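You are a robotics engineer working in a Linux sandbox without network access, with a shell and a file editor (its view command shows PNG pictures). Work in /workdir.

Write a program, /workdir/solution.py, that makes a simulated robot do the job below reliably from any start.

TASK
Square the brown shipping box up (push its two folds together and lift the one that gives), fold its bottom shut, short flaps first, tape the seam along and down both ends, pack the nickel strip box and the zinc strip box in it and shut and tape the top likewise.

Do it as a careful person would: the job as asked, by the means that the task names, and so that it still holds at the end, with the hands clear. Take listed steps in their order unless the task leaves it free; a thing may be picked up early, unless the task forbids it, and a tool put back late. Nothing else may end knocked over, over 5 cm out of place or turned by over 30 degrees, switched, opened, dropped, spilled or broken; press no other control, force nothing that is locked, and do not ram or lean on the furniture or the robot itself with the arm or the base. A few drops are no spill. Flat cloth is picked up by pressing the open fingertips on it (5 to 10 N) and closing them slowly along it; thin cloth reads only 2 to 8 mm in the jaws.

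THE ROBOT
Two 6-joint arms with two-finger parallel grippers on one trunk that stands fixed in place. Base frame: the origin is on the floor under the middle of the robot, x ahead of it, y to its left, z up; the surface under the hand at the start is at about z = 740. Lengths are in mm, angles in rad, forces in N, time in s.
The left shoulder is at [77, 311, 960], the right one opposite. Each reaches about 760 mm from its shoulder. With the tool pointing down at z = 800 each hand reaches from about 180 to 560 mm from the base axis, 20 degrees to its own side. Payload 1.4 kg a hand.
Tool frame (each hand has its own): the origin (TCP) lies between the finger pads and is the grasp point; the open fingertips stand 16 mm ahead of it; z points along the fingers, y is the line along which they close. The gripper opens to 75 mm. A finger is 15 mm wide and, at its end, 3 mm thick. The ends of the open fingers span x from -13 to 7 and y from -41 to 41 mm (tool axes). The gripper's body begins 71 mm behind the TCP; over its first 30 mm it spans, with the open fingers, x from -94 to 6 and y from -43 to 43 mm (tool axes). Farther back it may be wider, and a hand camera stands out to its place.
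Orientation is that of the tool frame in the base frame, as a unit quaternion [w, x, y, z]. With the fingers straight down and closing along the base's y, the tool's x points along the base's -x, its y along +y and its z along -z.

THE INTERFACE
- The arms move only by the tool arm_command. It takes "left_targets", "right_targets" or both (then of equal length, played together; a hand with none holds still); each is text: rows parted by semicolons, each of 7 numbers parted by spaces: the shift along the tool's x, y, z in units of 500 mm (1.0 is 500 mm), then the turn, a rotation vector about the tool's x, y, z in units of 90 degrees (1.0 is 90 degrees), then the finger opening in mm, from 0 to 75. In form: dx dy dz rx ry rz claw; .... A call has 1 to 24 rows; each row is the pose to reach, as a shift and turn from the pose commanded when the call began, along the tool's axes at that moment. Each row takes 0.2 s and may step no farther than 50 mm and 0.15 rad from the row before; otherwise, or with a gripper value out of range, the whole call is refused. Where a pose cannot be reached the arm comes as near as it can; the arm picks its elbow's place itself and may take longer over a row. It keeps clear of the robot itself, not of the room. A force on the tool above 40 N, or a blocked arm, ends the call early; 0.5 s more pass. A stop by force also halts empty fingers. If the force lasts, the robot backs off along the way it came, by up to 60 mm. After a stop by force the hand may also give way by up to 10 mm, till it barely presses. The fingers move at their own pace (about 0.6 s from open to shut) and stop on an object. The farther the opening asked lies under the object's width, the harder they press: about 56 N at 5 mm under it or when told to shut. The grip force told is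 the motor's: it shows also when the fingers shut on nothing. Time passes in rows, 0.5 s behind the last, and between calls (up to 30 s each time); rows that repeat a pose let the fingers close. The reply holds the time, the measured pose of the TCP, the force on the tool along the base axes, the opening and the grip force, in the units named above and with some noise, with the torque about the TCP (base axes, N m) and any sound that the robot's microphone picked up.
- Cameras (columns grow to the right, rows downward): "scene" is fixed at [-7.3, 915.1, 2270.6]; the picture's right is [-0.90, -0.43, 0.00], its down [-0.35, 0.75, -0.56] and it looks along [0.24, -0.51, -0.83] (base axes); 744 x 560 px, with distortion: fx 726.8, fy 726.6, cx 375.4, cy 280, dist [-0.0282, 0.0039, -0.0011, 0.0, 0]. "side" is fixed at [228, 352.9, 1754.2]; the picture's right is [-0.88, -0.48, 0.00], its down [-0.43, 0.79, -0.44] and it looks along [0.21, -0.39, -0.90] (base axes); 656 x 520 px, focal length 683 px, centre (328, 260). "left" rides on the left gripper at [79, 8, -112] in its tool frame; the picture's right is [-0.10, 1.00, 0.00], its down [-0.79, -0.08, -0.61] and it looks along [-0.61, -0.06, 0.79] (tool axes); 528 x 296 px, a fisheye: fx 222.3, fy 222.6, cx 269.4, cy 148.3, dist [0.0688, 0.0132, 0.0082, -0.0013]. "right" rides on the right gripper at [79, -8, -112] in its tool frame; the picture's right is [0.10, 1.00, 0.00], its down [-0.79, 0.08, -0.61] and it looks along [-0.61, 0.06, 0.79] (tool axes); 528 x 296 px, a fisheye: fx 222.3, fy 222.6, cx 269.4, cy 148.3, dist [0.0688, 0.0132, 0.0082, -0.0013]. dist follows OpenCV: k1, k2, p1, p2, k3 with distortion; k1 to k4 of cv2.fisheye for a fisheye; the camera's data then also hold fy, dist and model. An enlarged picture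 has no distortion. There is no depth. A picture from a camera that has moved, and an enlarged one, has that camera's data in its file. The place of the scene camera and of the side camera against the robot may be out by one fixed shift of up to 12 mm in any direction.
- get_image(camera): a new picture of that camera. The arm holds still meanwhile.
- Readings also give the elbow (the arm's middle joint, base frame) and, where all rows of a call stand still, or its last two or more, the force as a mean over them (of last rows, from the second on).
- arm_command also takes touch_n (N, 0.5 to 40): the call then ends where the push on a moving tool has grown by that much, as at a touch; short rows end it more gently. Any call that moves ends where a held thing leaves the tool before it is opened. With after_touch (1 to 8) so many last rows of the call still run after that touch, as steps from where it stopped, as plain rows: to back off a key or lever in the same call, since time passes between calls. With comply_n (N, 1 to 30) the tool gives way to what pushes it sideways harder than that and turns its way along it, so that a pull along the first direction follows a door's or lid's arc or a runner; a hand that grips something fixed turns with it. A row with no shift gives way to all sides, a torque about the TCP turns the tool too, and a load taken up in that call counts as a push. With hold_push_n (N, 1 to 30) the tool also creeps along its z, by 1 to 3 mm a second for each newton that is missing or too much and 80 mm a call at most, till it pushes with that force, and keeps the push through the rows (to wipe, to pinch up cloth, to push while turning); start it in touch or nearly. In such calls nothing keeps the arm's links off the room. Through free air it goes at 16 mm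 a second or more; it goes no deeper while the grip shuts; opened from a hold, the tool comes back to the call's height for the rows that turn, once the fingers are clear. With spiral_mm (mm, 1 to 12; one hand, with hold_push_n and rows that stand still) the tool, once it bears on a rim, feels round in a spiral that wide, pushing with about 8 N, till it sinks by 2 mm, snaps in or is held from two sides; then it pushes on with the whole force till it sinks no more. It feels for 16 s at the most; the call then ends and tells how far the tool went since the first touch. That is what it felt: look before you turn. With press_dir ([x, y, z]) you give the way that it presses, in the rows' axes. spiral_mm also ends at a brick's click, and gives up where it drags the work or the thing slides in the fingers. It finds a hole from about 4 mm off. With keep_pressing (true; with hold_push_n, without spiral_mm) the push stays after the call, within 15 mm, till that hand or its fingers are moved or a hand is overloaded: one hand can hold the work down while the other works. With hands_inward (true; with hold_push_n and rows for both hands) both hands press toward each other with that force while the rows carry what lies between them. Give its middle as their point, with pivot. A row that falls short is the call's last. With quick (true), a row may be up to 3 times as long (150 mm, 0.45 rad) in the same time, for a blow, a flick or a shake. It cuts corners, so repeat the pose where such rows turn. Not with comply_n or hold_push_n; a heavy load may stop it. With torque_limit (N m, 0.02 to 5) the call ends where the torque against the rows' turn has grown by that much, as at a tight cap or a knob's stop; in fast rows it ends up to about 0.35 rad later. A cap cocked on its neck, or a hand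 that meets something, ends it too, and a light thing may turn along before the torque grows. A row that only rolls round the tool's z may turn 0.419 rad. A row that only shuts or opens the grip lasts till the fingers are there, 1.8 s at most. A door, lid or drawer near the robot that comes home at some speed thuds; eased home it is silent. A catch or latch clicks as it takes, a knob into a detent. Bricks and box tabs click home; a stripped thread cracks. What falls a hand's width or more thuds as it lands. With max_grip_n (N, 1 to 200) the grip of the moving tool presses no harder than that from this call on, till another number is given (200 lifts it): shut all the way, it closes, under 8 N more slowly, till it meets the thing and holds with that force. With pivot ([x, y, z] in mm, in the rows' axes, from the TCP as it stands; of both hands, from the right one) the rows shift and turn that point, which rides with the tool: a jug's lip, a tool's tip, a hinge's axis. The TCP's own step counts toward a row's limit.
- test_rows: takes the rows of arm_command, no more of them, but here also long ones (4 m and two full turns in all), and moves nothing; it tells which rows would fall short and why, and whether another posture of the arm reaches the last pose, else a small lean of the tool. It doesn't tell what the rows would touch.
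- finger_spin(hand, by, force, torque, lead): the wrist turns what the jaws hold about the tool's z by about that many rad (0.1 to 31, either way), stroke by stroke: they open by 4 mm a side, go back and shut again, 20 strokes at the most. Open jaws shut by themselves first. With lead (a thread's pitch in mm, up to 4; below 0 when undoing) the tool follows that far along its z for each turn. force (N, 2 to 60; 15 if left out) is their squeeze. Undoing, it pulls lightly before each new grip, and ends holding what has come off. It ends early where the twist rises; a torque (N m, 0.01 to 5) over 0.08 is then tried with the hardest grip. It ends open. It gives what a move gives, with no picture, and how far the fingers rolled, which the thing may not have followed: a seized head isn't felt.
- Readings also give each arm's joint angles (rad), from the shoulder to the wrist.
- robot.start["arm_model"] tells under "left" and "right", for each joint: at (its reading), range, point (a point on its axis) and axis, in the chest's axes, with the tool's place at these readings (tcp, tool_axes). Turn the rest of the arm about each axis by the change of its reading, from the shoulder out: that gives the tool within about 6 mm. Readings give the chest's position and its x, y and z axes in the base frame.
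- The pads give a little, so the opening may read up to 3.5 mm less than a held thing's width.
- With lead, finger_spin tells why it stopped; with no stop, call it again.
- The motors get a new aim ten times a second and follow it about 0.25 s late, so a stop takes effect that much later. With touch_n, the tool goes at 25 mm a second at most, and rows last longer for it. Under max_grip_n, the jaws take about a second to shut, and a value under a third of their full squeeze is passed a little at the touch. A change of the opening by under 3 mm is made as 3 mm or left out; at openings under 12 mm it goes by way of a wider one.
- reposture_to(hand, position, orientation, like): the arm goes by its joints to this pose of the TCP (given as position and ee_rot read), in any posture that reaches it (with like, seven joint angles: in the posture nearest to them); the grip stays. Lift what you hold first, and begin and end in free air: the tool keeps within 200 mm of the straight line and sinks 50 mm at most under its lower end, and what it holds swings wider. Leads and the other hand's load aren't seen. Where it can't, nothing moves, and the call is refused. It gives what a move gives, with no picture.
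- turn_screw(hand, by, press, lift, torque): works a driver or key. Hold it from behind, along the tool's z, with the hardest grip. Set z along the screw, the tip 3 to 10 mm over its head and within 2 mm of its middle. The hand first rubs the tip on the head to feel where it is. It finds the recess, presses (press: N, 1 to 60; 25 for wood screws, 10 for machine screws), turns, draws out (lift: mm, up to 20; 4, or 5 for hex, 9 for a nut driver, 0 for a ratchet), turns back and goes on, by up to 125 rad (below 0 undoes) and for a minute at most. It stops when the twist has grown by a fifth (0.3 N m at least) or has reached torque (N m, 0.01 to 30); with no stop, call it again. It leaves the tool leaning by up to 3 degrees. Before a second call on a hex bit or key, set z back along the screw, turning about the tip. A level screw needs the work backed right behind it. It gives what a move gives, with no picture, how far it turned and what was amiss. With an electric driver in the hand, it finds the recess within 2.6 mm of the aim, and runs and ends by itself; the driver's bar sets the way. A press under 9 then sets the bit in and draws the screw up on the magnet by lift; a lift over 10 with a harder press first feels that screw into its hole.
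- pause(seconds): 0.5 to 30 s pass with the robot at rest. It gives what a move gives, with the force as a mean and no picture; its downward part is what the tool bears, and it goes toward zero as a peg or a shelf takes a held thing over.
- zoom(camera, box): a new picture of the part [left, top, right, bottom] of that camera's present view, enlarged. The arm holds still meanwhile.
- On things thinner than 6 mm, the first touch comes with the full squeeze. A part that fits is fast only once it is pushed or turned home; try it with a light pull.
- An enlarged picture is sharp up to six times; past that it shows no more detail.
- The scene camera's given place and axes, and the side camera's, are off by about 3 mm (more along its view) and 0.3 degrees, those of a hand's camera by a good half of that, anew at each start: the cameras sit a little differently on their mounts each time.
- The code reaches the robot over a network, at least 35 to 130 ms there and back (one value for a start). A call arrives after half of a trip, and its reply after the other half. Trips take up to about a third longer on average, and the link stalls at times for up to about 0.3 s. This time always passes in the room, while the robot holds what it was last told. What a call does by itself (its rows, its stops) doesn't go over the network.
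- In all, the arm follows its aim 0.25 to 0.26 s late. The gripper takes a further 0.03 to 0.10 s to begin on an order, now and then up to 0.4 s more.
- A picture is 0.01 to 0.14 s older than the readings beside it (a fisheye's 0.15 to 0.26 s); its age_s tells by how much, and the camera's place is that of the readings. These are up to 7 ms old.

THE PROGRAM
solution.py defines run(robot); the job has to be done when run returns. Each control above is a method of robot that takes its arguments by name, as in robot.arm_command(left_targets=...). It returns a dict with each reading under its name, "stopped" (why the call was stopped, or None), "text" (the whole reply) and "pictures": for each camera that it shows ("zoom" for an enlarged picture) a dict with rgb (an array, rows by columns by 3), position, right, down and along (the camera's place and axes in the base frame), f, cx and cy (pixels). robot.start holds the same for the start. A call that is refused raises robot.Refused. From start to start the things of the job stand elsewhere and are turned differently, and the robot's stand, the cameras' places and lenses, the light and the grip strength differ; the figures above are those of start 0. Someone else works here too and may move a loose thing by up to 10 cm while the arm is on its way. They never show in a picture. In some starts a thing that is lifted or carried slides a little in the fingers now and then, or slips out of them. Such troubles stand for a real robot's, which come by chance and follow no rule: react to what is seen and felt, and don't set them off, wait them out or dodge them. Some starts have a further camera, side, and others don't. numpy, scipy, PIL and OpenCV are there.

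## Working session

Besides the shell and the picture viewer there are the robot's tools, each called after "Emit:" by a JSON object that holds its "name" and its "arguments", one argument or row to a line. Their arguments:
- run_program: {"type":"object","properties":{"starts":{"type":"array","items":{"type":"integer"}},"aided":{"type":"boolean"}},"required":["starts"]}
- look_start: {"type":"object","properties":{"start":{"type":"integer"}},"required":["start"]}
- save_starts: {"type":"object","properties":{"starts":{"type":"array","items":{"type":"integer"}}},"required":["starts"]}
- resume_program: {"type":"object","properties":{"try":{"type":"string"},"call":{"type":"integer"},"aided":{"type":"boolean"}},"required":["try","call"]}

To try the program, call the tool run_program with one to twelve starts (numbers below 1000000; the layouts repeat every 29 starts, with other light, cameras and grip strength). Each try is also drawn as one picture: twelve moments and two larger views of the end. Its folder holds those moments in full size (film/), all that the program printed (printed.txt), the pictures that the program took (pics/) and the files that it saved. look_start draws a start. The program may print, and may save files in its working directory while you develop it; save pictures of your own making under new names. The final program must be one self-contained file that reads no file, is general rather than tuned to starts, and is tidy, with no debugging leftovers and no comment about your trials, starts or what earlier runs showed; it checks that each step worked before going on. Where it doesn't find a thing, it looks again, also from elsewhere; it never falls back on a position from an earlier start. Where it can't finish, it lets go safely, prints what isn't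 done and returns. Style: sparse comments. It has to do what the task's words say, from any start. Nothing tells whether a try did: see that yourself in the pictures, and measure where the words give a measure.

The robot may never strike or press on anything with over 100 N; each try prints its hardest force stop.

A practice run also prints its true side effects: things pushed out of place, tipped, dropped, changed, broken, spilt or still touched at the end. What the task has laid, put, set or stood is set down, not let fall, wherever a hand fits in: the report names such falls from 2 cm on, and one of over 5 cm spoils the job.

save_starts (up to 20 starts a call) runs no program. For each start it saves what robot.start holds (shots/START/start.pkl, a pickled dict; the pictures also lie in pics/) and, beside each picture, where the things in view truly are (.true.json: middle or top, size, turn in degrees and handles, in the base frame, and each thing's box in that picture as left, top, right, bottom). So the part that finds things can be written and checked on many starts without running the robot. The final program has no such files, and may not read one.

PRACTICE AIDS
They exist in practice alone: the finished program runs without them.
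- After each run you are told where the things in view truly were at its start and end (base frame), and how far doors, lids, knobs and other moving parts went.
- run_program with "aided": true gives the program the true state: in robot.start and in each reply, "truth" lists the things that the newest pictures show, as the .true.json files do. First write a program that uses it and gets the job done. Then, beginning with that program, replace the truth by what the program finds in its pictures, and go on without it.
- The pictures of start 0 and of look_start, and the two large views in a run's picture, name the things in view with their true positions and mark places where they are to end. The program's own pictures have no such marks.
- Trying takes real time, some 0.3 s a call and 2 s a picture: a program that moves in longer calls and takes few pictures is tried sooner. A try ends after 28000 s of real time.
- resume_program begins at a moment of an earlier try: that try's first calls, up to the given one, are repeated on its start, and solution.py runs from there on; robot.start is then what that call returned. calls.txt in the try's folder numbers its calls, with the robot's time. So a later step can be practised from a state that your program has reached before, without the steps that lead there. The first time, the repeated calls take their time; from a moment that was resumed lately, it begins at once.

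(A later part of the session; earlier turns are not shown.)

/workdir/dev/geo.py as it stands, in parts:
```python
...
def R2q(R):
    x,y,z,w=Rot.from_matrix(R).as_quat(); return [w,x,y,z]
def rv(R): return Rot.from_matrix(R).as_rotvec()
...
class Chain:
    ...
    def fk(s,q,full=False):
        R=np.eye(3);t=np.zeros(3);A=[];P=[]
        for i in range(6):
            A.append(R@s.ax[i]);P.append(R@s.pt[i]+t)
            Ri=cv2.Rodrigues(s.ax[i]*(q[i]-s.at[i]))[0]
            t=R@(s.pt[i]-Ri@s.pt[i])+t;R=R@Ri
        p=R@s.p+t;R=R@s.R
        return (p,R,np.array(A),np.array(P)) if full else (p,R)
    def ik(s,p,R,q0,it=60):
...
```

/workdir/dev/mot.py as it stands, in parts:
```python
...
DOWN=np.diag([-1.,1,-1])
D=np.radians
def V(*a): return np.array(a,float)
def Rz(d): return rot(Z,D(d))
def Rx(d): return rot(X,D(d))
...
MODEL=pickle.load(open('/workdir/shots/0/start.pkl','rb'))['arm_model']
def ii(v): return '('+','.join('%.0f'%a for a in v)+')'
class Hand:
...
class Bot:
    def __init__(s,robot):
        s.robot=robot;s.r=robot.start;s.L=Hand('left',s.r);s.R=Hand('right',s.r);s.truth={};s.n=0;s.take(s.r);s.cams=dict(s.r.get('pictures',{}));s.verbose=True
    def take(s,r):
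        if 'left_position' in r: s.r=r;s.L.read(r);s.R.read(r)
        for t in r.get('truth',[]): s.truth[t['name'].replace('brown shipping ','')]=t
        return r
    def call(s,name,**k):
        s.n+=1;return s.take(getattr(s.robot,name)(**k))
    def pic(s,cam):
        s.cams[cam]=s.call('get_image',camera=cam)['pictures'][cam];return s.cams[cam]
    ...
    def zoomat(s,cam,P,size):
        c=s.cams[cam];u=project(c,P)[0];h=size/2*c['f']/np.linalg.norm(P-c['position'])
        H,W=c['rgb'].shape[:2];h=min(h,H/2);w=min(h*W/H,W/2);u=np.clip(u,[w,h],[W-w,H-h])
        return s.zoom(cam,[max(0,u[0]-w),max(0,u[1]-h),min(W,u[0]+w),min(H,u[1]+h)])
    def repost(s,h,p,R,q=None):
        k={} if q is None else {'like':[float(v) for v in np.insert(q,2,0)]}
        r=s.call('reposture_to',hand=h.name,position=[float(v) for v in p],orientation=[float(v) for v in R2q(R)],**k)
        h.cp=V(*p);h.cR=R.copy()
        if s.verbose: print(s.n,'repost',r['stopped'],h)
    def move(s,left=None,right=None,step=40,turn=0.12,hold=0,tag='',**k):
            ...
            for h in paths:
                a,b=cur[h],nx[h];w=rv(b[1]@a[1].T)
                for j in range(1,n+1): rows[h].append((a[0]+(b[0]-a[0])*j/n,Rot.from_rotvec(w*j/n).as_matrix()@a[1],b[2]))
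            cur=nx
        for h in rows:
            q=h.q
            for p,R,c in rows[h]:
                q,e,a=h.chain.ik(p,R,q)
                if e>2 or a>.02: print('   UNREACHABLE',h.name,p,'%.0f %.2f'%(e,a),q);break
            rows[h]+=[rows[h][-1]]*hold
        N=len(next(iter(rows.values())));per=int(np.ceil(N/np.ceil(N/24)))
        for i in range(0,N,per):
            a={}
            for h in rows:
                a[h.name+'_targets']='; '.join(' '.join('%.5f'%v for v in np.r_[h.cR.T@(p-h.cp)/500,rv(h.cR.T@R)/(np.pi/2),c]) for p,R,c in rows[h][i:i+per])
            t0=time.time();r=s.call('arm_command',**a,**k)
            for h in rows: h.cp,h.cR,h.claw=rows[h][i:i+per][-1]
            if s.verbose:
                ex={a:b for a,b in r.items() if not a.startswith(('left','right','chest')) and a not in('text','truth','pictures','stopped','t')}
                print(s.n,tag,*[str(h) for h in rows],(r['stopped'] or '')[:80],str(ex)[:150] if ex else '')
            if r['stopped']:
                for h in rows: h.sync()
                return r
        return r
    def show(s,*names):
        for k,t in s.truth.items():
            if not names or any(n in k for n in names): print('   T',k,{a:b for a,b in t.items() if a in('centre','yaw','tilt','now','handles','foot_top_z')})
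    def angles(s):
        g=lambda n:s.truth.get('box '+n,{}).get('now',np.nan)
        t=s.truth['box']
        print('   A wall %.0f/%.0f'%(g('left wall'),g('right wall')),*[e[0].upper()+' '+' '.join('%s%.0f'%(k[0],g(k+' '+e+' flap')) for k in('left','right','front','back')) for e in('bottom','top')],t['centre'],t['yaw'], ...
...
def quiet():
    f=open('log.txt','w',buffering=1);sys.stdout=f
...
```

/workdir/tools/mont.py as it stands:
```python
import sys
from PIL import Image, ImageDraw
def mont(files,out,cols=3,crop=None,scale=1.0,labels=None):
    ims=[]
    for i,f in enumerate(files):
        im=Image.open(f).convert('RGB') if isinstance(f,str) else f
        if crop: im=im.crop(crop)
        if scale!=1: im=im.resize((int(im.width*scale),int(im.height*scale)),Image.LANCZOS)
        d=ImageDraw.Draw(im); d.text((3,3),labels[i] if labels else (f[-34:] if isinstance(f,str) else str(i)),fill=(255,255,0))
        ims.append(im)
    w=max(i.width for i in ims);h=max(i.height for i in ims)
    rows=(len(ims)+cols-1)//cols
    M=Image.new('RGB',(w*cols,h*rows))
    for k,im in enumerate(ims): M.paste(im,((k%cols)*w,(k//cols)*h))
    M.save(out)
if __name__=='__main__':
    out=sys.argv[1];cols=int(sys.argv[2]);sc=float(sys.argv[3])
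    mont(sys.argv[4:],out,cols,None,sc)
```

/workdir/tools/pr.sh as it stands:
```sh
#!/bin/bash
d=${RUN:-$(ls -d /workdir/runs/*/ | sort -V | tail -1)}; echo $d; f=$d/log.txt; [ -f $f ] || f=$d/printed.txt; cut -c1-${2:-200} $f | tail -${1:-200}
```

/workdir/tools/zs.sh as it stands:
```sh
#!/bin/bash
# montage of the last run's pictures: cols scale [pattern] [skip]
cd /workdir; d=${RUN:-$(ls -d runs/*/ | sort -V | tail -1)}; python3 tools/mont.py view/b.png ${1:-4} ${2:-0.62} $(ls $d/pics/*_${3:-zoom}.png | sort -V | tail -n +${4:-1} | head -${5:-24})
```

```bash
cd /workdir; cat > dev/mot2.py <<'E'
from mot import *
KP=V(80,80,80,10,10,10)
FRIC=D(V(.35,1.2,1.2,1.0,.9,.9))
class Arm:
    def __init__(s,name,r):
        s.name=name;s.chain=Chain(MODEL[name]);s.read(r);s.claw=75. if s.gap>70 else float(s.gap)
        if s.grip>5: s.claw=0.
        s.mass=0;s.com=V(0,0,0);s.sync()
    read=Hand.read
    def sync(s):
        s.cp,s.cR=s.p.copy(),s.R.copy();s.gp,s.gR=s.p.copy(),s.R.copy();s.qd=s.q.copy();s.lead=np.zeros(6);s.F=np.zeros(3);s.at=V(0,0,16)
    def command(s,p,R,F,at):
        q,e,a=s.chain.ik(p,R,s.qd)
        if e>2 or a>.02: print('   UNREACHABLE',s.name,ii(p),'%.0f %.2f'%(e,a),ii(np.degrees(q)))
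        s.lead=np.clip(s.lead+(q-s.qd)/.004,-1,1);s.qd=q
        _,_,A,P=s.chain.fk(q,True)
        tau=np.cross(A,p+R@at-P)@F/1000+np.cross(A,p+R@s.com-P)@(Z*9.81*s.mass)/1000
        qc=q+s.lead*FRIC+tau/KP
        if (qc<s.chain.lo).any() or (qc>s.chain.hi).any(): print('   CLIPPED',s.name,ii(np.degrees(qc)))
        return s.chain.fk(np.clip(qc,s.chain.lo+.005,s.chain.hi-.005))
    def __str__(s):
        return f"{s.name[0]} p{ii(s.p)} e{ii(s.p-s.gp)} eR{ii(np.degrees(rv(s.R@s.gR.T)))} f{ii(s.f)} gap{s.gap:.0f} q{ii(np.degrees(s.q))}"
def W(p=None,R=None,c=None,F=None,at=None): return dict(p=p,R=R,c=c,F=F,at=at)
def T(p,R,c=None,F=None,at=(0,0,16)): return W(V(*p)-R@V(*at),R,c,F,at)
class Bot2(Bot):
    def __init__(s,robot):
        s.robot=robot;s.r=robot.start;s.L=Arm('left',s.r);s.R=Arm('right',s.r);s.truth={};s.n=0;s.take(s.r);s.verbose=True;s.cams=dict(s.r.get('pictures',{}))
    def repost(s,h,p,R,q=None):
        k={} if q is None else {'like':[float(v) for v in np.insert(q,2,0)]}
        r=s.call('reposture_to',hand=h.name,position=[float(v) for v in p],orientation=[float(v) for v in R2q(R)],**k)
        h.sync();h.cp=V(*p);h.cR=R.copy();h.gp=V(*p);h.gR=R.copy();h.qd=h.chain.ik(h.gp,R,h.q)[0]
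        print(s.n,'repost',r['stopped'] or '',h)
    def move(s,left=None,right=None,step=35,turn=0.1,hold=1,tag='',**k):
        paths={h:(w if isinstance(w,list) else [w]) for h,w in((s.L,left),(s.R,right)) if w is not None}
        m=max(len(w) for w in paths.values());rows={h:[] for h in paths}
        for i in range(m):
            nx={};n=1
            for h,w in paths.items():
                t=w[min(i,len(w)-1)]
                g=lambda k,d:d if t[k] is None else np.array(t[k],float)
                nx[h]=(g('p',h.gp),g('R',h.gR),float(g('c',h.claw)),g('F',h.F),g('at',h.at))
                n=max(n,*np.ceil([np.linalg.norm(nx[h][0]-h.gp)/step-1e-6,np.linalg.norm(rv(nx[h][1]@h.gR.T))/turn-1e-6,np.linalg.norm(nx[h][3]-h.F)/2.5-1e-6]).astype(int))
            for h in paths:
                p,R,c,F,at=nx[h];w=rv(R@h.gR.T);a0=h.gp+h.gR@at;a1=p+R@at
                for j in range(1,n+1):
                    u=j/n;Ru=Rot.from_rotvec(w*u).as_matrix()@h.gR
                    rows[h].append(h.command(a0+(a1-a0)*u-Ru@at,Ru,h.F+(F-h.F)*u,at)+(c,))
                h.gp,h.gR,h.claw,h.F,h.at=nx[h]
        out={h:[] for h in rows};last={h:(h.cp,h.cR) for h in rows}
        for i in range(len(next(iter(rows.values())))):
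            n=max(int(np.ceil(max(np.linalg.norm(rows[h][i][0]-last[h][0])/48,np.linalg.norm(rv(rows[h][i][1]@last[h][1].T))/.145,1e-6))) for h in rows)
            for h in rows:
                p,R,c=rows[h][i];p0,R0=last[h];w=rv(R@R0.T)
                out[h]+=[(p0+(p-p0)*j/n,Rot.from_rotvec(w*j/n).as_matrix()@R0,c) for j in range(1,n+1)];last[h]=(p,R)
        rows={h:v+[v[-1]]*hold for h,v in out.items()}
        N=len(next(iter(rows.values())));per=int(np.ceil(N/np.ceil(N/24)))
        for i in range(0,N,per):
            a={}
            for h in rows:
                a[h.name+'_targets']='; '.join(' '.join('%.5f'%v for v in np.r_[h.cR.T@(p-h.cp)/500,rv(h.cR.T@R)/(np.pi/2),c]) for p,R,c in rows[h][i:i+per])
            r=s.call('arm_command',**a,**k)
            for h in rows: h.cp,h.cR,_=rows[h][i:i+per][-1]
            ex={a:b for a,b in r.items() if not a.startswith(('left','right','chest','stop')) or 'reach' in a}
            ex={a:b for a,b in ex.items() if a not in('text','truth','pictures','t')}
            if s.verbose and (i+per>=N or ex or r['stopped']): print(s.n,tag,*[str(h) for h in rows],(r['stopped'] or ''),str(ex)[:250] if ex else '')
            if r['stopped']:
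                for h in rows: h.sync()
                return r
        return r
E
cat > solution.py <<'E'
import sys;sys.path.insert(0,'/workdir/dev')
from mot2 import *
def run(robot):
    quiet();b=Bot2(robot);L,R=b.L,b.R
    RL=Rx(-50)@DOWN;RR=Rx(25)@DOWN
    b.repost(R,V(300,-380,950),DOWN)
    Rg=Rz(35)@DOWN
    b.repost(L,V(416,156,900),Rg)
    b.move(left=W((416,156,760),Rg,75),step=20)
    b.move(left=W(c=0),hold=3)
    b.move(left=[W((416,156,800)),W((500,290,800),DOWN),W((500,290,760))],step=20)
    b.move(left=W(c=75),hold=3)
    b.move(left=W((480,280,880)))
    b.pic('side');b.show('strip')
    b.move(left=T((350,110,860),RL,0),right=T((350,-262,860),RR,0))
    b.move(left=T((350,110,744),RL,0,-2*Z),right=T((350,-262,742),RR,0,-2*Z),step=20)
    b.move(left=T((350,95,744),RL),right=T((350,-247,742),RR),step=5)
    b.zoomat('side',V(350,-70,780),400);b.angles()
    for f in (10,20,25,30,34,38):
        r=b.move(left=W(F=(0,-f,-3)),right=W(F=(0,f,0)),hold=3)
        b.zoomat('side',V(350,-70,780),400);b.angles()
        if r['stopped']: break
E
```

```text
(no output)
```

Emit:
{"name": "run_program", "arguments": {
  "starts": [12],
  "aided": true
}}

```text
start 12: the program ran to its end; ended at 30 s after 22 calls; force stops 0; side effects: ct carton is still touched; ct carton right is still touched; picture: runs/012_start12/film.png
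truly, at the start (base frame, mm): brown shipping box middle [350.0, -5.0, 742.0], turned -90.0 degrees; nickel strip box middle [296.0, 288.0, 758.0], turned -137.0 degrees; brown shipping box inside top [310.0, -5.0, 813.0], turned -90.0 degrees; zinc strip box middle [416.0, 156.0, 758.0], turned -145.0 degrees; brown shipping box left bottom flap middle [273.0, 25.0, 748.0], turned to 0.0 degrees (shut 90.0, open 0.0); brown shipping box front bottom flap middle [269.0, -5.0, 742.0], turned to 0.0 degrees (shut 90.0, open 0.0); brown shipping box left wall middle [350.0, 25.0, 748.0], turned to 2.0 degrees (shut 90.0, open 0.0); brown shipping box back bottom flap middle [269.0, -145.0, 751.0], turned to 0.0 degrees (shut 90.0, open 0.0); brown shipping box back wall middle [350.0, -145.0, 751.0], turned to 178.0 degrees (shut 90.0, open 0.0); brown shipping box left top flap middle [427.0, 25.0, 748.0], turned to 0.0 degrees (shut 90.0, open 0.0); brown shipping box front top flap middle [431.0, -5.0, 742.0], turned to 0.0 degrees (shut 90.0, open 0.0); brown shipping box back top flap middle [431.0, -145.0, 751.0], turned to 0.0 degrees (shut 90.0, open 0.0); red tape gun middle [389.0, -388.0, 769.0], turned 5.0 degrees; box leaflet middle [714.0, -35.0, 873.0], turned -90.0 degrees
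truly, at the end (base frame, mm): brown shipping box middle [348.0, -2.0, 742.0], turned -89.0 degrees; nickel strip box middle [296.0, 288.0, 758.0], turned -137.0 degrees; brown shipping box inside top [309.0, -2.0, 814.0], turned -89.0 degrees; zinc strip box middle [495.0, 291.0, 758.0], turned -179.0 degrees; brown shipping box right wall middle [350.0, -172.0, 744.0], turned to 2.0 degrees (shut 90.0, open 0.0); brown shipping box left wall middle [348.0, 28.0, 749.0], turned to 2.0 degrees (shut 90.0, open 0.0); brown shipping box back wall middle [350.0, -142.0, 750.0], turned to 178.0 degrees (shut 90.0, open 0.0); brown shipping box right bottom flap middle [272.0, -172.0, 744.0], turned to -0.0 degrees (shut 90.0, open 0.0); brown shipping box left bottom flap middle [271.0, 28.0, 749.0], turned to 0.0 degrees (shut 90.0, open 0.0); brown shipping box left top flap middle [425.0, 29.0, 749.0], turned to 0.0 degrees (shut 90.0, open 0.0); brown shipping box back bottom flap middle [268.0, -142.0, 750.0], turned to 0.0 degrees (shut 90.0, open 0.0); brown shipping box front bottom flap middle [267.0, -2.0, 742.0], turned to 0.0 degrees (shut 90.0, open 0.0); brown shipping box back top flap middle [431.0, -141.0, 750.0], turned to 0.0 degrees (shut 90.0, open 0.0); brown shipping box front top flap middle [430.0, -1.0, 742.0], turned to 0.0 degrees (shut 90.0, open 0.0); red tape gun middle [389.0, -387.0, 769.0], turned 4.0 degrees; box leaflet middle [714.0, -35.0, 873.0], turned -90.0 degrees
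truly, parts that move: brown shipping box left bottom flap turns from 90 (shut) to 0 (open) degrees: 0 at the start, 0 to 0 on the way, 0 at the end; brown shipping box front bottom flap turns from 90 (shut) to 0 (open) degrees: 0 at the start, 0 to 0 on the way, 0 at the end; brown shipping box left wall turns from 90 (shut) to 0 (open) degrees: 2 at the start, 2 to 2 on the way, 2 at the end; brown shipping box back bottom flap turns from 90 (shut) to 0 (open) degrees: 0 at the start, 0 to 0 on the way, 0 at the end; brown shipping box back wall turns from 90 (shut) to 0 (open) degrees: 178 at the start, 178 to 178 on the way, 178 at the end; brown shipping box left top flap turns from 90 (shut) to 0 (open) degrees: 0 at the start, 0 to 0 on the way, 0 at the end; brown shipping box front top flap turns from 90 (shut) to 0 (open) degrees: 0 at the start, 0 to 0 on the way, 0 at the end; brown shipping box back top flap turns from 90 (shut) to 0 (open) degrees: 0 at the start, 0 to 0 on the way, 0 at the end
```

```bash
cd /workdir; tools/zs.sh; tools/pr.sh 60 400
```

```text
/workdir/runs/012_start12/
1 repost  r p(300,-379,949) e(-0,1,-1) eR(-0,1,-3) f(4,-1,2) gap75 q(-16,7,105,70,91,-13)
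2 repost  l p(400,163,899) e(-16,7,-1) eR(1,3,-3) f(-3,2,-1) gap75 q(17,32,83,69,90,48)
3  l p(411,158,759) e(-5,2,-1) eR(0,1,-0) f(2,-0,2) gap75 q(17,45,95,41,90,51)  
4  l p(412,157,759) e(-4,1,-1) eR(-0,1,-0) f(0,1,4) gap52 q(17,45,95,41,90,51)  
5  l p(492,292,760) e(-8,2,0) eR(0,2,1) f(2,0,4) gap52 q(1,60,65,56,90,1)  
6  l p(496,292,759) e(-4,2,-1) eR(0,1,0) f(0,-0,2) gap75 q(1,60,65,55,90,1)  
7  l p(483,281,878) e(3,1,-2) eR(-0,-0,0) f(0,1,-1) gap75 q(2,48,61,72,90,3)  
   T nickel strip box {'centre': [296.0, 288.0, 758.0], 'yaw': -137.0, 'tilt': 0, 'foot_top_z': [740.0, 776.0]}
   T zinc strip box {'centre': [495.0, 291.0, 758.0], 'yaw': -179.0, 'tilt': 0, 'foot_top_z': [740.0, 776.0]}
9  l p(346,126,864) e(-4,3,-6) eR(1,1,0) f(4,2,-1) gap0 q(8,24,118,30,41,13) r p(349,-269,874) e(-1,0,-1) eR(-0,0,-0) f(-0,-1,2) gap0 q(-7,21,109,54,65,-7)  
10  l p(341,125,752) e(-9,3,-3) eR(1,2,0) f(-2,0,3) gap0 q(8,43,122,7,41,13) r p(345,-268,754) e(-5,1,-3) eR(0,1,-0) f(0,-0,5) gap0 q(-7,37,118,30,65,-7)  
11  l p(345,118,751) e(-5,11,-3) eR(1,2,2) f(0,8,10) gap0 q(10,43,122,5,42,17) r p(347,-262,755) e(-3,-8,-1) eR(-1,0,-0) f(4,-5,3) gap0 q(-5,36,118,29,66,-5)  
   A wall 2/nan B l0 rnan f0 b0 T l0 rnan f0 b0 [350.0, -5.0, 742.0] -90.0 0
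13  l p(344,111,752) e(-6,4,-3) eR(1,2,1) f(-0,12,6) gap0 q(11,43,122,3,42,17) r p(346,-245,758) e(-4,9,1) eR(2,0,0) f(2,-10,-1) gap0 q(-3,36,118,28,63,-4)  
   A wall 2/nan B l0 rnan f0 b0 T l0 rnan f0 b0 [348.0, -1.0, 742.0] -89.0 0
15  l p(344,110,752) e(-6,2,-2) eR(0,2,0) f(-0,20,7) gap0 q(11,43,122,3,41,17) r p(345,-243,758) e(-5,11,2) eR(2,1,0) f(3,-19,-1) gap0 q(-3,36,118,28,63,-4)  
   A wall 2/nan B l0 rnan f0 b0 T l0 rnan f0 b0 [348.0, -1.0, 742.0] -89.0 0
17  l p(343,109,753) e(-7,2,-1) eR(0,2,0) f(-0,26,7) gap0 q(11,43,122,3,41,17) r p(345,-241,758) e(-5,13,2) eR(2,1,0) f(3,-23,-1) gap0 q(-3,36,119,28,63,-4)  
   A wall 2/nan B l0 rnan f0 b0 T l0 rnan f0 b0 [348.0, -1.0, 742.0] -89.0 0
19  l p(343,108,753) e(-7,1,-1) eR(-0,2,0) f(0,30,7) gap0 q(11,43,122,3,41,17) r p(345,-240,759) e(-5,14,2) eR(3,1,0) f(3,-28,-1) gap0 q(-3,36,119,28,62,-4)  
   A wall 2/nan B l0 rnan f0 b0 T l0 rnan f0 b0 [348.0, -1.0, 742.0] -89.0 0
21  l p(345,111,751) e(-5,3,-3) eR(1,2,1) f(0,33,6) gap0 q(11,43,122,3,42,17) r p(346,-247,757) e(-4,6,1) eR(1,0,0) f(1,-31,-1) gap0 q(-4,36,119,28,64,-4) stopped in row 4 (right hand): the arm was blocked; the commanded pose is now the measured one 
   A wall 2/nan B l0 rnan f0 b0 T l0 rnan f0 b0 [348.0, -2.0, 742.0] -89.0 0
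```

View /workdir/view/b.png

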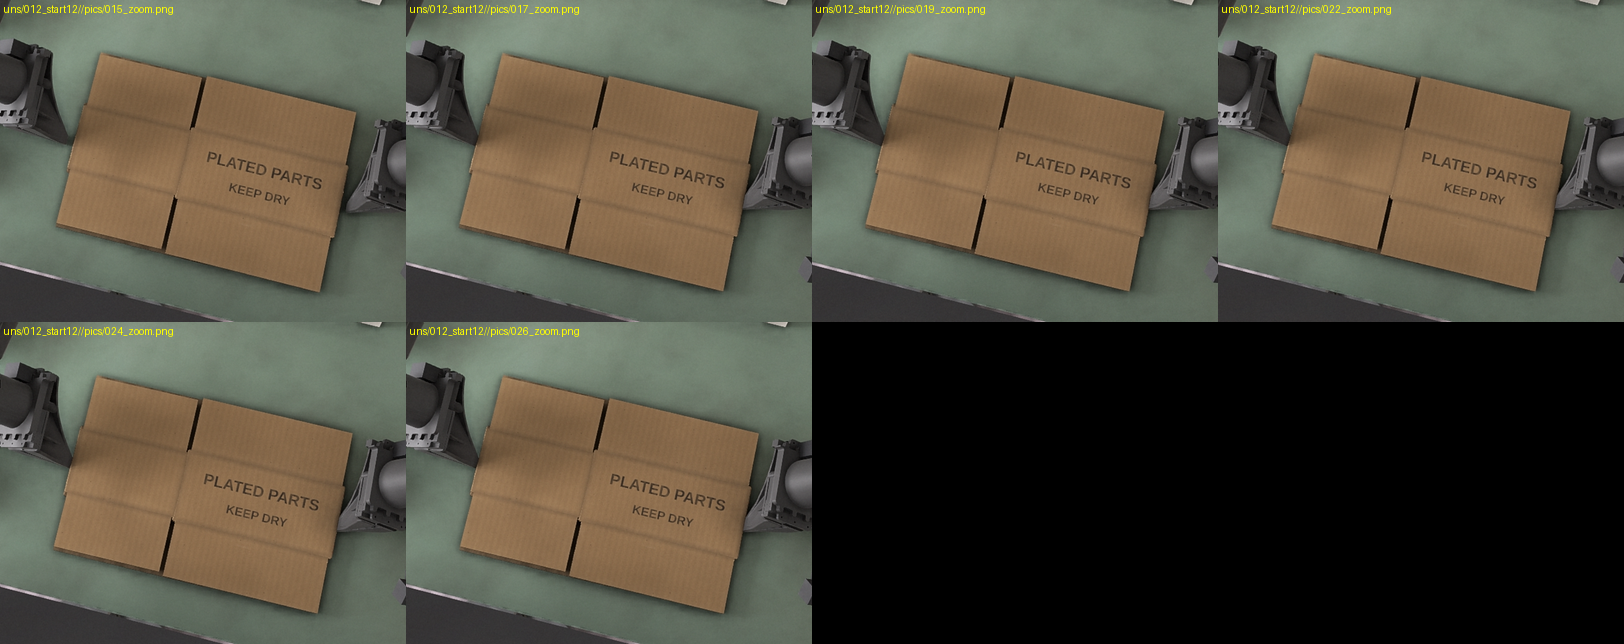

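```bash
cd /workdir && ls && cat dev/geo.py && cat dev/mot.py && cat dev/mot2.py && cat solution.py
```

```text
dev
pics
runs
shots
solution.py
start0
tools
view
import numpy as np, cv2, json, pickle
from scipy.spatial.transform import Rotation as Rot
def unit(v):
    v=np.asarray(v,float); return v/np.linalg.norm(v)
def rot(axis,a): return Rot.from_rotvec(unit(axis)*a).as_matrix()
def q2R(q): return Rot.from_quat([q[1],q[2],q[3],q[0]]).as_matrix()
def R2q(R):
    x,y,z,w=Rot.from_matrix(R).as_quat(); return [w,x,y,z]
def rv(R): return Rot.from_matrix(R).as_rotvec()
def camR(c): return np.array([c['right'],c['down'],c['along']],float)
def project(c,P):
    P=np.atleast_2d(np.asarray(P,float))
    X=(P-np.asarray(c['position']))@camR(c).T
    f=c['f'];fy=c.get('fy',f)
    if c.get('model')=='fisheye':
        r=np.hypot(X[:,0],X[:,1])+1e-9; th=np.arctan2(r,X[:,2]);k=c['dist']
        d=th*(1+k[0]*th**2+k[1]*th**4+k[2]*th**6+k[3]*th**8)
        x=X[:,0]/r*d;y=X[:,1]/r*d
    else:
        x=X[:,0]/X[:,2];y=X[:,1]/X[:,2]
        if c.get('dist') is not None:
            k1,k2,p1,p2,k3=c['dist'];r2=x*x+y*y;s=1+k1*r2+k2*r2**2+k3*r2**3
            x,y=x*s+2*p1*x*y+p2*(r2+2*x*x),y*s+p1*(r2+2*y*y)+2*p2*x*y
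    return np.c_[x*f+c['cx'],y*fy+c['cy']]
def rays(c,uv):
    uv=np.atleast_2d(np.asarray(uv,float));f=c['f'];fy=c.get('fy',f)
    x=(uv[:,0]-c['cx'])/f;y=(uv[:,1]-c['cy'])/fy
    if c.get('model')=='fisheye':
        d=np.hypot(x,y)+1e-9;k=c['dist'];th=d.copy()
        for _ in range(12):
            th-=(th*(1+k[0]*th**2+k[1]*th**4+k[2]*th**6+k[3]*th**8)-d)/(1+3*k[0]*th**2+5*k[1]*th**4+7*k[2]*th**6+9*k[3]*th**8)
        D=np.c_[x/d*np.sin(th),y/d*np.sin(th),np.cos(th)]
    else:
        if c.get('dist') is not None:
            u=cv2.undistortPoints(np.c_[x,y].reshape(-1,1,2),np.eye(3),np.array(c['dist'],float)).reshape(-1,2);x,y=u.T
        D=np.c_[x,y,np.ones_like(x)];D/=np.linalg.norm(D,axis=1,keepdims=True)
    return D@camR(c)
def onz(c,uv,z):
    D=rays(c,uv);p=np.asarray(c['position'],float)
    return p+D*((z-p[2])/D[:,2])[:,None]
def load(path):
    c=json.load(open(path.replace('.png','.json')));c['rgb']=cv2.imread(path)[:,:,::-1].copy();return c
def topview(c,z,x0=50,x1=950,y0=-750,y1=450,s=1.0):
    xs=np.arange(x1,x0,-s);ys=np.arange(y1,y0,-s)
    X,Y=np.meshgrid(xs,ys,indexing='ij')
    uv=project(c,np.c_[X.ravel(),Y.ravel(),np.full(X.size,z)]).astype(np.float32)
    return cv2.remap(c['rgb'],uv[:,0].reshape(X.shape),uv[:,1].reshape(X.shape),cv2.INTER_LINEAR)
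class Chain:
    def __init__(s,m):
        k=[0,1,3,4,5,6]
        s.at=np.array(m['at'])[k];s.ax=np.array([unit(m['axis'][i]) for i in k]);s.pt=np.array(m['point'])[k]+[0,0,960]
        s.lo,s.hi=np.array(m['range'])[k].T
        s.p=np.array(m['tcp'])+[0,0,960];U,_,V=np.linalg.svd(np.array(m['tool_axes']).T);s.R=U@V
    def fk(s,q,full=False):
        R=np.eye(3);t=np.zeros(3);A=[];P=[]
        for i in range(6):
            A.append(R@s.ax[i]);P.append(R@s.pt[i]+t)
            Ri=cv2.Rodrigues(s.ax[i]*(q[i]-s.at[i]))[0]
            t=R@(s.pt[i]-Ri@s.pt[i])+t;R=R@Ri
        p=R@s.p+t;R=R@s.R
        return (p,R,np.array(A),np.array(P)) if full else (p,R)
    def ik(s,p,R,q0,it=60):
        q=np.array(q0,float)
        for _ in range(it):
            pp,RR,A,P=s.fk(q,True)
            e=np.r_[(p-pp)/200,cv2.Rodrigues(R@RR.T)[0].ravel()]
            if np.abs(e).max()<1e-4:break
            J=np.r_[np.cross(A,pp-P).T/200,A.T]
            d=np.linalg.solve(J.T@J+1e-3*np.eye(6),J.T@e)
            q=np.clip(q+d*min(1,.4/np.abs(d).max()),s.lo,s.hi)
        return q,np.linalg.norm(e[:3])*200,np.linalg.norm(e[3:])
from geo import *
import time
np.set_printoptions(precision=2,suppress=True,linewidth=170)
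X,Y,Z=np.eye(3)
DOWN=np.diag([-1.,1,-1])
D=np.radians
def V(*a): return np.array(a,float)
def Rz(d): return rot(Z,D(d))
def Rx(d): return rot(X,D(d))
def Ry(d): return rot(Y,D(d))
MODEL=pickle.load(open('/workdir/shots/0/start.pkl','rb'))['arm_model']
def ii(v): return '('+','.join('%.0f'%a for a in v)+')'
class Hand:
    def __init__(s,name,r):
        s.name=name;s.chain=Chain(MODEL[name]);s.read(r);s.sync();s.claw=float(np.clip(round(s.gap),0,75))
        if r[name+'_grasp_force']>5: s.claw=0.
    def read(s,r):
        n=s.name;s.p=V(*r[n+'_position']);s.R=q2R(r[n+'_ee_rot']);s.q=V(*r[n+'_joint angles'])[[0,1,3,4,5,6]]
        s.f=V(*r.get(n+'_mean force',r[n+'_force']));s.tq=V(*r[n+'_torque']);s.gap=r[n+'_finger_gap'];s.grip=r[n+'_grasp_force']
    def sync(s): s.cp=s.p.copy();s.cR=s.R.copy()
    def __str__(s):
        return f"{s.name[0]} p{ii(s.p)} dp{ii(s.p-s.cp)} dR{ii(np.degrees(rv(s.R@s.cR.T)))} f{ii(s.f)} gap{s.gap:.0f} q{ii(np.degrees(s.q))}"
class Bot:
    def __init__(s,robot):
        s.robot=robot;s.r=robot.start;s.L=Hand('left',s.r);s.R=Hand('right',s.r);s.truth={};s.n=0;s.take(s.r);s.cams=dict(s.r.get('pictures',{}));s.verbose=True
    def take(s,r):
        if 'left_position' in r: s.r=r;s.L.read(r);s.R.read(r)
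        for t in r.get('truth',[]): s.truth[t['name'].replace('brown shipping ','')]=t
        return r
    def call(s,name,**k):
        s.n+=1;return s.take(getattr(s.robot,name)(**k))
    def pic(s,cam):
        s.cams[cam]=s.call('get_image',camera=cam)['pictures'][cam];return s.cams[cam]
    def zoom(s,cam,box): return s.call('zoom',camera=cam,box=[float(b) for b in box])['pictures']['zoom']
    def zoomat(s,cam,P,size):
        c=s.cams[cam];u=project(c,P)[0];h=size/2*c['f']/np.linalg.norm(P-c['position'])
        H,W=c['rgb'].shape[:2];h=min(h,H/2);w=min(h*W/H,W/2);u=np.clip(u,[w,h],[W-w,H-h])
        return s.zoom(cam,[max(0,u[0]-w),max(0,u[1]-h),min(W,u[0]+w),min(H,u[1]+h)])
    def repost(s,h,p,R,q=None):
        k={} if q is None else {'like':[float(v) for v in np.insert(q,2,0)]}
        r=s.call('reposture_to',hand=h.name,position=[float(v) for v in p],orientation=[float(v) for v in R2q(R)],**k)
        h.cp=V(*p);h.cR=R.copy()
        if s.verbose: print(s.n,'repost',r['stopped'],h)
    def move(s,left=None,right=None,step=40,turn=0.12,hold=0,tag='',**k):
        paths={h:(w if isinstance(w,list) else [w]) for h,w in((s.L,left),(s.R,right)) if w is not None}
        m=max(len(w) for w in paths.values());rows={h:[] for h in paths};cur={h:(h.cp,h.cR,h.claw) for h in paths}
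        for i in range(m):
            nx={};n=1
            for h,w in paths.items():
                t=tuple(w[min(i,len(w)-1)])+(None,None);t=[cur[h][j] if t[j] is None else t[j] for j in range(3)];t[0]=V(*t[0]);nx[h]=t
                n=max(n,int(np.ceil(np.linalg.norm(t[0]-cur[h][0])/step-1e-6)),int(np.ceil(np.linalg.norm(rv(t[1]@cur[h][1].T))/turn-1e-6)))
            for h in paths:
                a,b=cur[h],nx[h];w=rv(b[1]@a[1].T)
                for j in range(1,n+1): rows[h].append((a[0]+(b[0]-a[0])*j/n,Rot.from_rotvec(w*j/n).as_matrix()@a[1],b[2]))
            cur=nx
        for h in rows:
            q=h.q
            for p,R,c in rows[h]:
                q,e,a=h.chain.ik(p,R,q)
                if e>2 or a>.02: print('   UNREACHABLE',h.name,p,'%.0f %.2f'%(e,a),q);break
            rows[h]+=[rows[h][-1]]*hold
        N=len(next(iter(rows.values())));per=int(np.ceil(N/np.ceil(N/24)))
        for i in range(0,N,per):
            a={}
            for h in rows:
                a[h.name+'_targets']='; '.join(' '.join('%.5f'%v for v in np.r_[h.cR.T@(p-h.cp)/500,rv(h.cR.T@R)/(np.pi/2),c]) for p,R,c in rows[h][i:i+per])
            t0=time.time();r=s.call('arm_command',**a,**k)
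            for h in rows: h.cp,h.cR,h.claw=rows[h][i:i+per][-1]
            if s.verbose:
                ex={a:b for a,b in r.items() if not a.startswith(('left','right','chest')) and a not in('text','truth','pictures','stopped','t')}
                print(s.n,tag,*[str(h) for h in rows],(r['stopped'] or '')[:80],str(ex)[:150] if ex else '')
            if r['stopped']:
                for h in rows: h.sync()
                return r
        return r
    def show(s,*names):
        for k,t in s.truth.items():
            if not names or any(n in k for n in names): print('   T',k,{a:b for a,b in t.items() if a in('centre','yaw','tilt','now','handles','foot_top_z')})
    def angles(s):
        g=lambda n:s.truth.get('box '+n,{}).get('now',np.nan)
        t=s.truth['box']
        print('   A wall %.0f/%.0f'%(g('left wall'),g('right wall')),*[e[0].upper()+' '+' '.join('%s%.0f'%(k[0],g(k+' '+e+' flap')) for k in('left','right','front','back')) for e in('bottom','top')],t['centre'],t['yaw'],t['tilt'])
def tip(p,R,c=None): return (V(*p)-16*R[:,2],R,c)
def aim(z,xhint):
    z=unit(z);x=unit(np.asarray(xhint,float)-z*np.dot(xhint,z));return np.c_[x,np.cross(z,x),z]
import builtins,os
def quiet():
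    f=open('log.txt','w',buffering=1);sys.stdout=f
import sys
from mot import *
KP=V(80,80,80,10,10,10)
FRIC=D(V(.35,1.2,1.2,1.0,.9,.9))
class Arm:
    def __init__(s,name,r):
        s.name=name;s.chain=Chain(MODEL[name]);s.read(r);s.claw=75. if s.gap>70 else float(s.gap)
        if s.grip>5: s.claw=0.
        s.mass=0;s.com=V(0,0,0);s.sync()
    read=Hand.read
    def sync(s):
        s.cp,s.cR=s.p.copy(),s.R.copy();s.gp,s.gR=s.p.copy(),s.R.copy();s.qd=s.q.copy();s.lead=np.zeros(6);s.F=np.zeros(3);s.at=V(0,0,16)
    def command(s,p,R,F,at):
        q,e,a=s.chain.ik(p,R,s.qd)
        if e>2 or a>.02: print('   UNREACHABLE',s.name,ii(p),'%.0f %.2f'%(e,a),ii(np.degrees(q)))
        s.lead=np.clip(s.lead+(q-s.qd)/.004,-1,1);s.qd=q
        _,_,A,P=s.chain.fk(q,True)
        tau=np.cross(A,p+R@at-P)@F/1000+np.cross(A,p+R@s.com-P)@(Z*9.81*s.mass)/1000
        qc=q+s.lead*FRIC+tau/KP
        if (qc<s.chain.lo).any() or (qc>s.chain.hi).any(): print('   CLIPPED',s.name,ii(np.degrees(qc)))
        return s.chain.fk(np.clip(qc,s.chain.lo+.005,s.chain.hi-.005))
    def __str__(s):
        return f"{s.name[0]} p{ii(s.p)} e{ii(s.p-s.gp)} eR{ii(np.degrees(rv(s.R@s.gR.T)))} f{ii(s.f)} gap{s.gap:.0f} q{ii(np.degrees(s.q))}"
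def W(p=None,R=None,c=None,F=None,at=None): return dict(p=p,R=R,c=c,F=F,at=at)
def T(p,R,c=None,F=None,at=(0,0,16)): return W(V(*p)-R@V(*at),R,c,F,at)
class Bot2(Bot):
    def __init__(s,robot):
        s.robot=robot;s.r=robot.start;s.L=Arm('left',s.r);s.R=Arm('right',s.r);s.truth={};s.n=0;s.take(s.r);s.verbose=True;s.cams=dict(s.r.get('pictures',{}))
    def repost(s,h,p,R,q=None):
        k={} if q is None else {'like':[float(v) for v in np.insert(q,2,0)]}
        r=s.call('reposture_to',hand=h.name,position=[float(v) for v in p],orientation=[float(v) for v in R2q(R)],**k)
        h.sync();h.cp=V(*p);h.cR=R.copy();h.gp=V(*p);h.gR=R.copy();h.qd=h.chain.ik(h.gp,R,h.q)[0]
        print(s.n,'repost',r['stopped'] or '',h)
    def move(s,left=None,right=None,step=35,turn=0.1,hold=1,tag='',**k):
        paths={h:(w if isinstance(w,list) else [w]) for h,w in((s.L,left),(s.R,right)) if w is not None}
        m=max(len(w) for w in paths.values());rows={h:[] for h in paths}
        for i in range(m):
            nx={};n=1
            for h,w in paths.items():
                t=w[min(i,len(w)-1)]
                g=lambda k,d:d if t[k] is None else np.array(t[k],float)
                nx[h]=(g('p',h.gp),g('R',h.gR),float(g('c',h.claw)),g('F',h.F),g('at',h.at))
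                n=max(n,*np.ceil([np.linalg.norm(nx[h][0]-h.gp)/step-1e-6,np.linalg.norm(rv(nx[h][1]@h.gR.T))/turn-1e-6,np.linalg.norm(nx[h][3]-h.F)/2.5-1e-6]).astype(int))
            for h in paths:
                p,R,c,F,at=nx[h];w=rv(R@h.gR.T);a0=h.gp+h.gR@at;a1=p+R@at
                for j in range(1,n+1):
                    u=j/n;Ru=Rot.from_rotvec(w*u).as_matrix()@h.gR
                    rows[h].append(h.command(a0+(a1-a0)*u-Ru@at,Ru,h.F+(F-h.F)*u,at)+(c,))
                h.gp,h.gR,h.claw,h.F,h.at=nx[h]
        out={h:[] for h in rows};last={h:(h.cp,h.cR) for h in rows}
        for i in range(len(next(iter(rows.values())))):
            n=max(int(np.ceil(max(np.linalg.norm(rows[h][i][0]-last[h][0])/48,np.linalg.norm(rv(rows[h][i][1]@last[h][1].T))/.145,1e-6))) for h in rows)
            for h in rows:
                p,R,c=rows[h][i];p0,R0=last[h];w=rv(R@R0.T)
                out[h]+=[(p0+(p-p0)*j/n,Rot.from_rotvec(w*j/n).as_matrix()@R0,c) for j in range(1,n+1)];last[h]=(p,R)
        rows={h:v+[v[-1]]*hold for h,v in out.items()}
        N=len(next(iter(rows.values())));per=int(np.ceil(N/np.ceil(N/24)))
        for i in range(0,N,per):
            a={}
            for h in rows:
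                a[h.name+'_targets']='; '.join(' '.join('%.5f'%v for v in np.r_[h.cR.T@(p-h.cp)/500,rv(h.cR.T@R)/(np.pi/2),c]) for p,R,c in rows[h][i:i+per])
            r=s.call('arm_command',**a,**k)
            for h in rows: h.cp,h.cR,_=rows[h][i:i+per][-1]
            ex={a:b for a,b in r.items() if not a.startswith(('left','right','chest','stop')) or 'reach' in a}
            ex={a:b for a,b in ex.items() if a not in('text','truth','pictures','t')}
            if s.verbose and (i+per>=N or ex or r['stopped']): print(s.n,tag,*[str(h) for h in rows],(r['stopped'] or ''),str(ex)[:250] if ex else '')
            if r['stopped']:
                for h in rows: h.sync()
                return r
        return r
import sys;sys.path.insert(0,'/workdir/dev')
from mot2 import *
def run(robot):
    quiet();b=Bot2(robot);L,R=b.L,b.R
    RL=Rx(-50)@DOWN;RR=Rx(25)@DOWN
    b.repost(R,V(300,-380,950),DOWN)
    Rg=Rz(35)@DOWN
    b.repost(L,V(416,156,900),Rg)
    b.move(left=W((416,156,760),Rg,75),step=20)
    b.move(left=W(c=0),hold=3)
    b.move(left=[W((416,156,800)),W((500,290,800),DOWN),W((500,290,760))],step=20)
    b.move(left=W(c=75),hold=3)
    b.move(left=W((480,280,880)))
    b.pic('side');b.show('strip')
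    b.move(left=T((350,110,860),RL,0),right=T((350,-262,860),RR,0))
    b.move(left=T((350,110,744),RL,0,-2*Z),right=T((350,-262,742),RR,0,-2*Z),step=20)
    b.move(left=T((350,95,744),RL),right=T((350,-247,742),RR),step=5)
    b.zoomat('side',V(350,-70,780),400);b.angles()
    for f in (10,20,25,30,34,38):
        r=b.move(left=W(F=(0,-f,-3)),right=W(F=(0,f,0)),hold=3)
        b.zoomat('side',V(350,-70,780),400);b.angles()
        if r['stopped']: break
```

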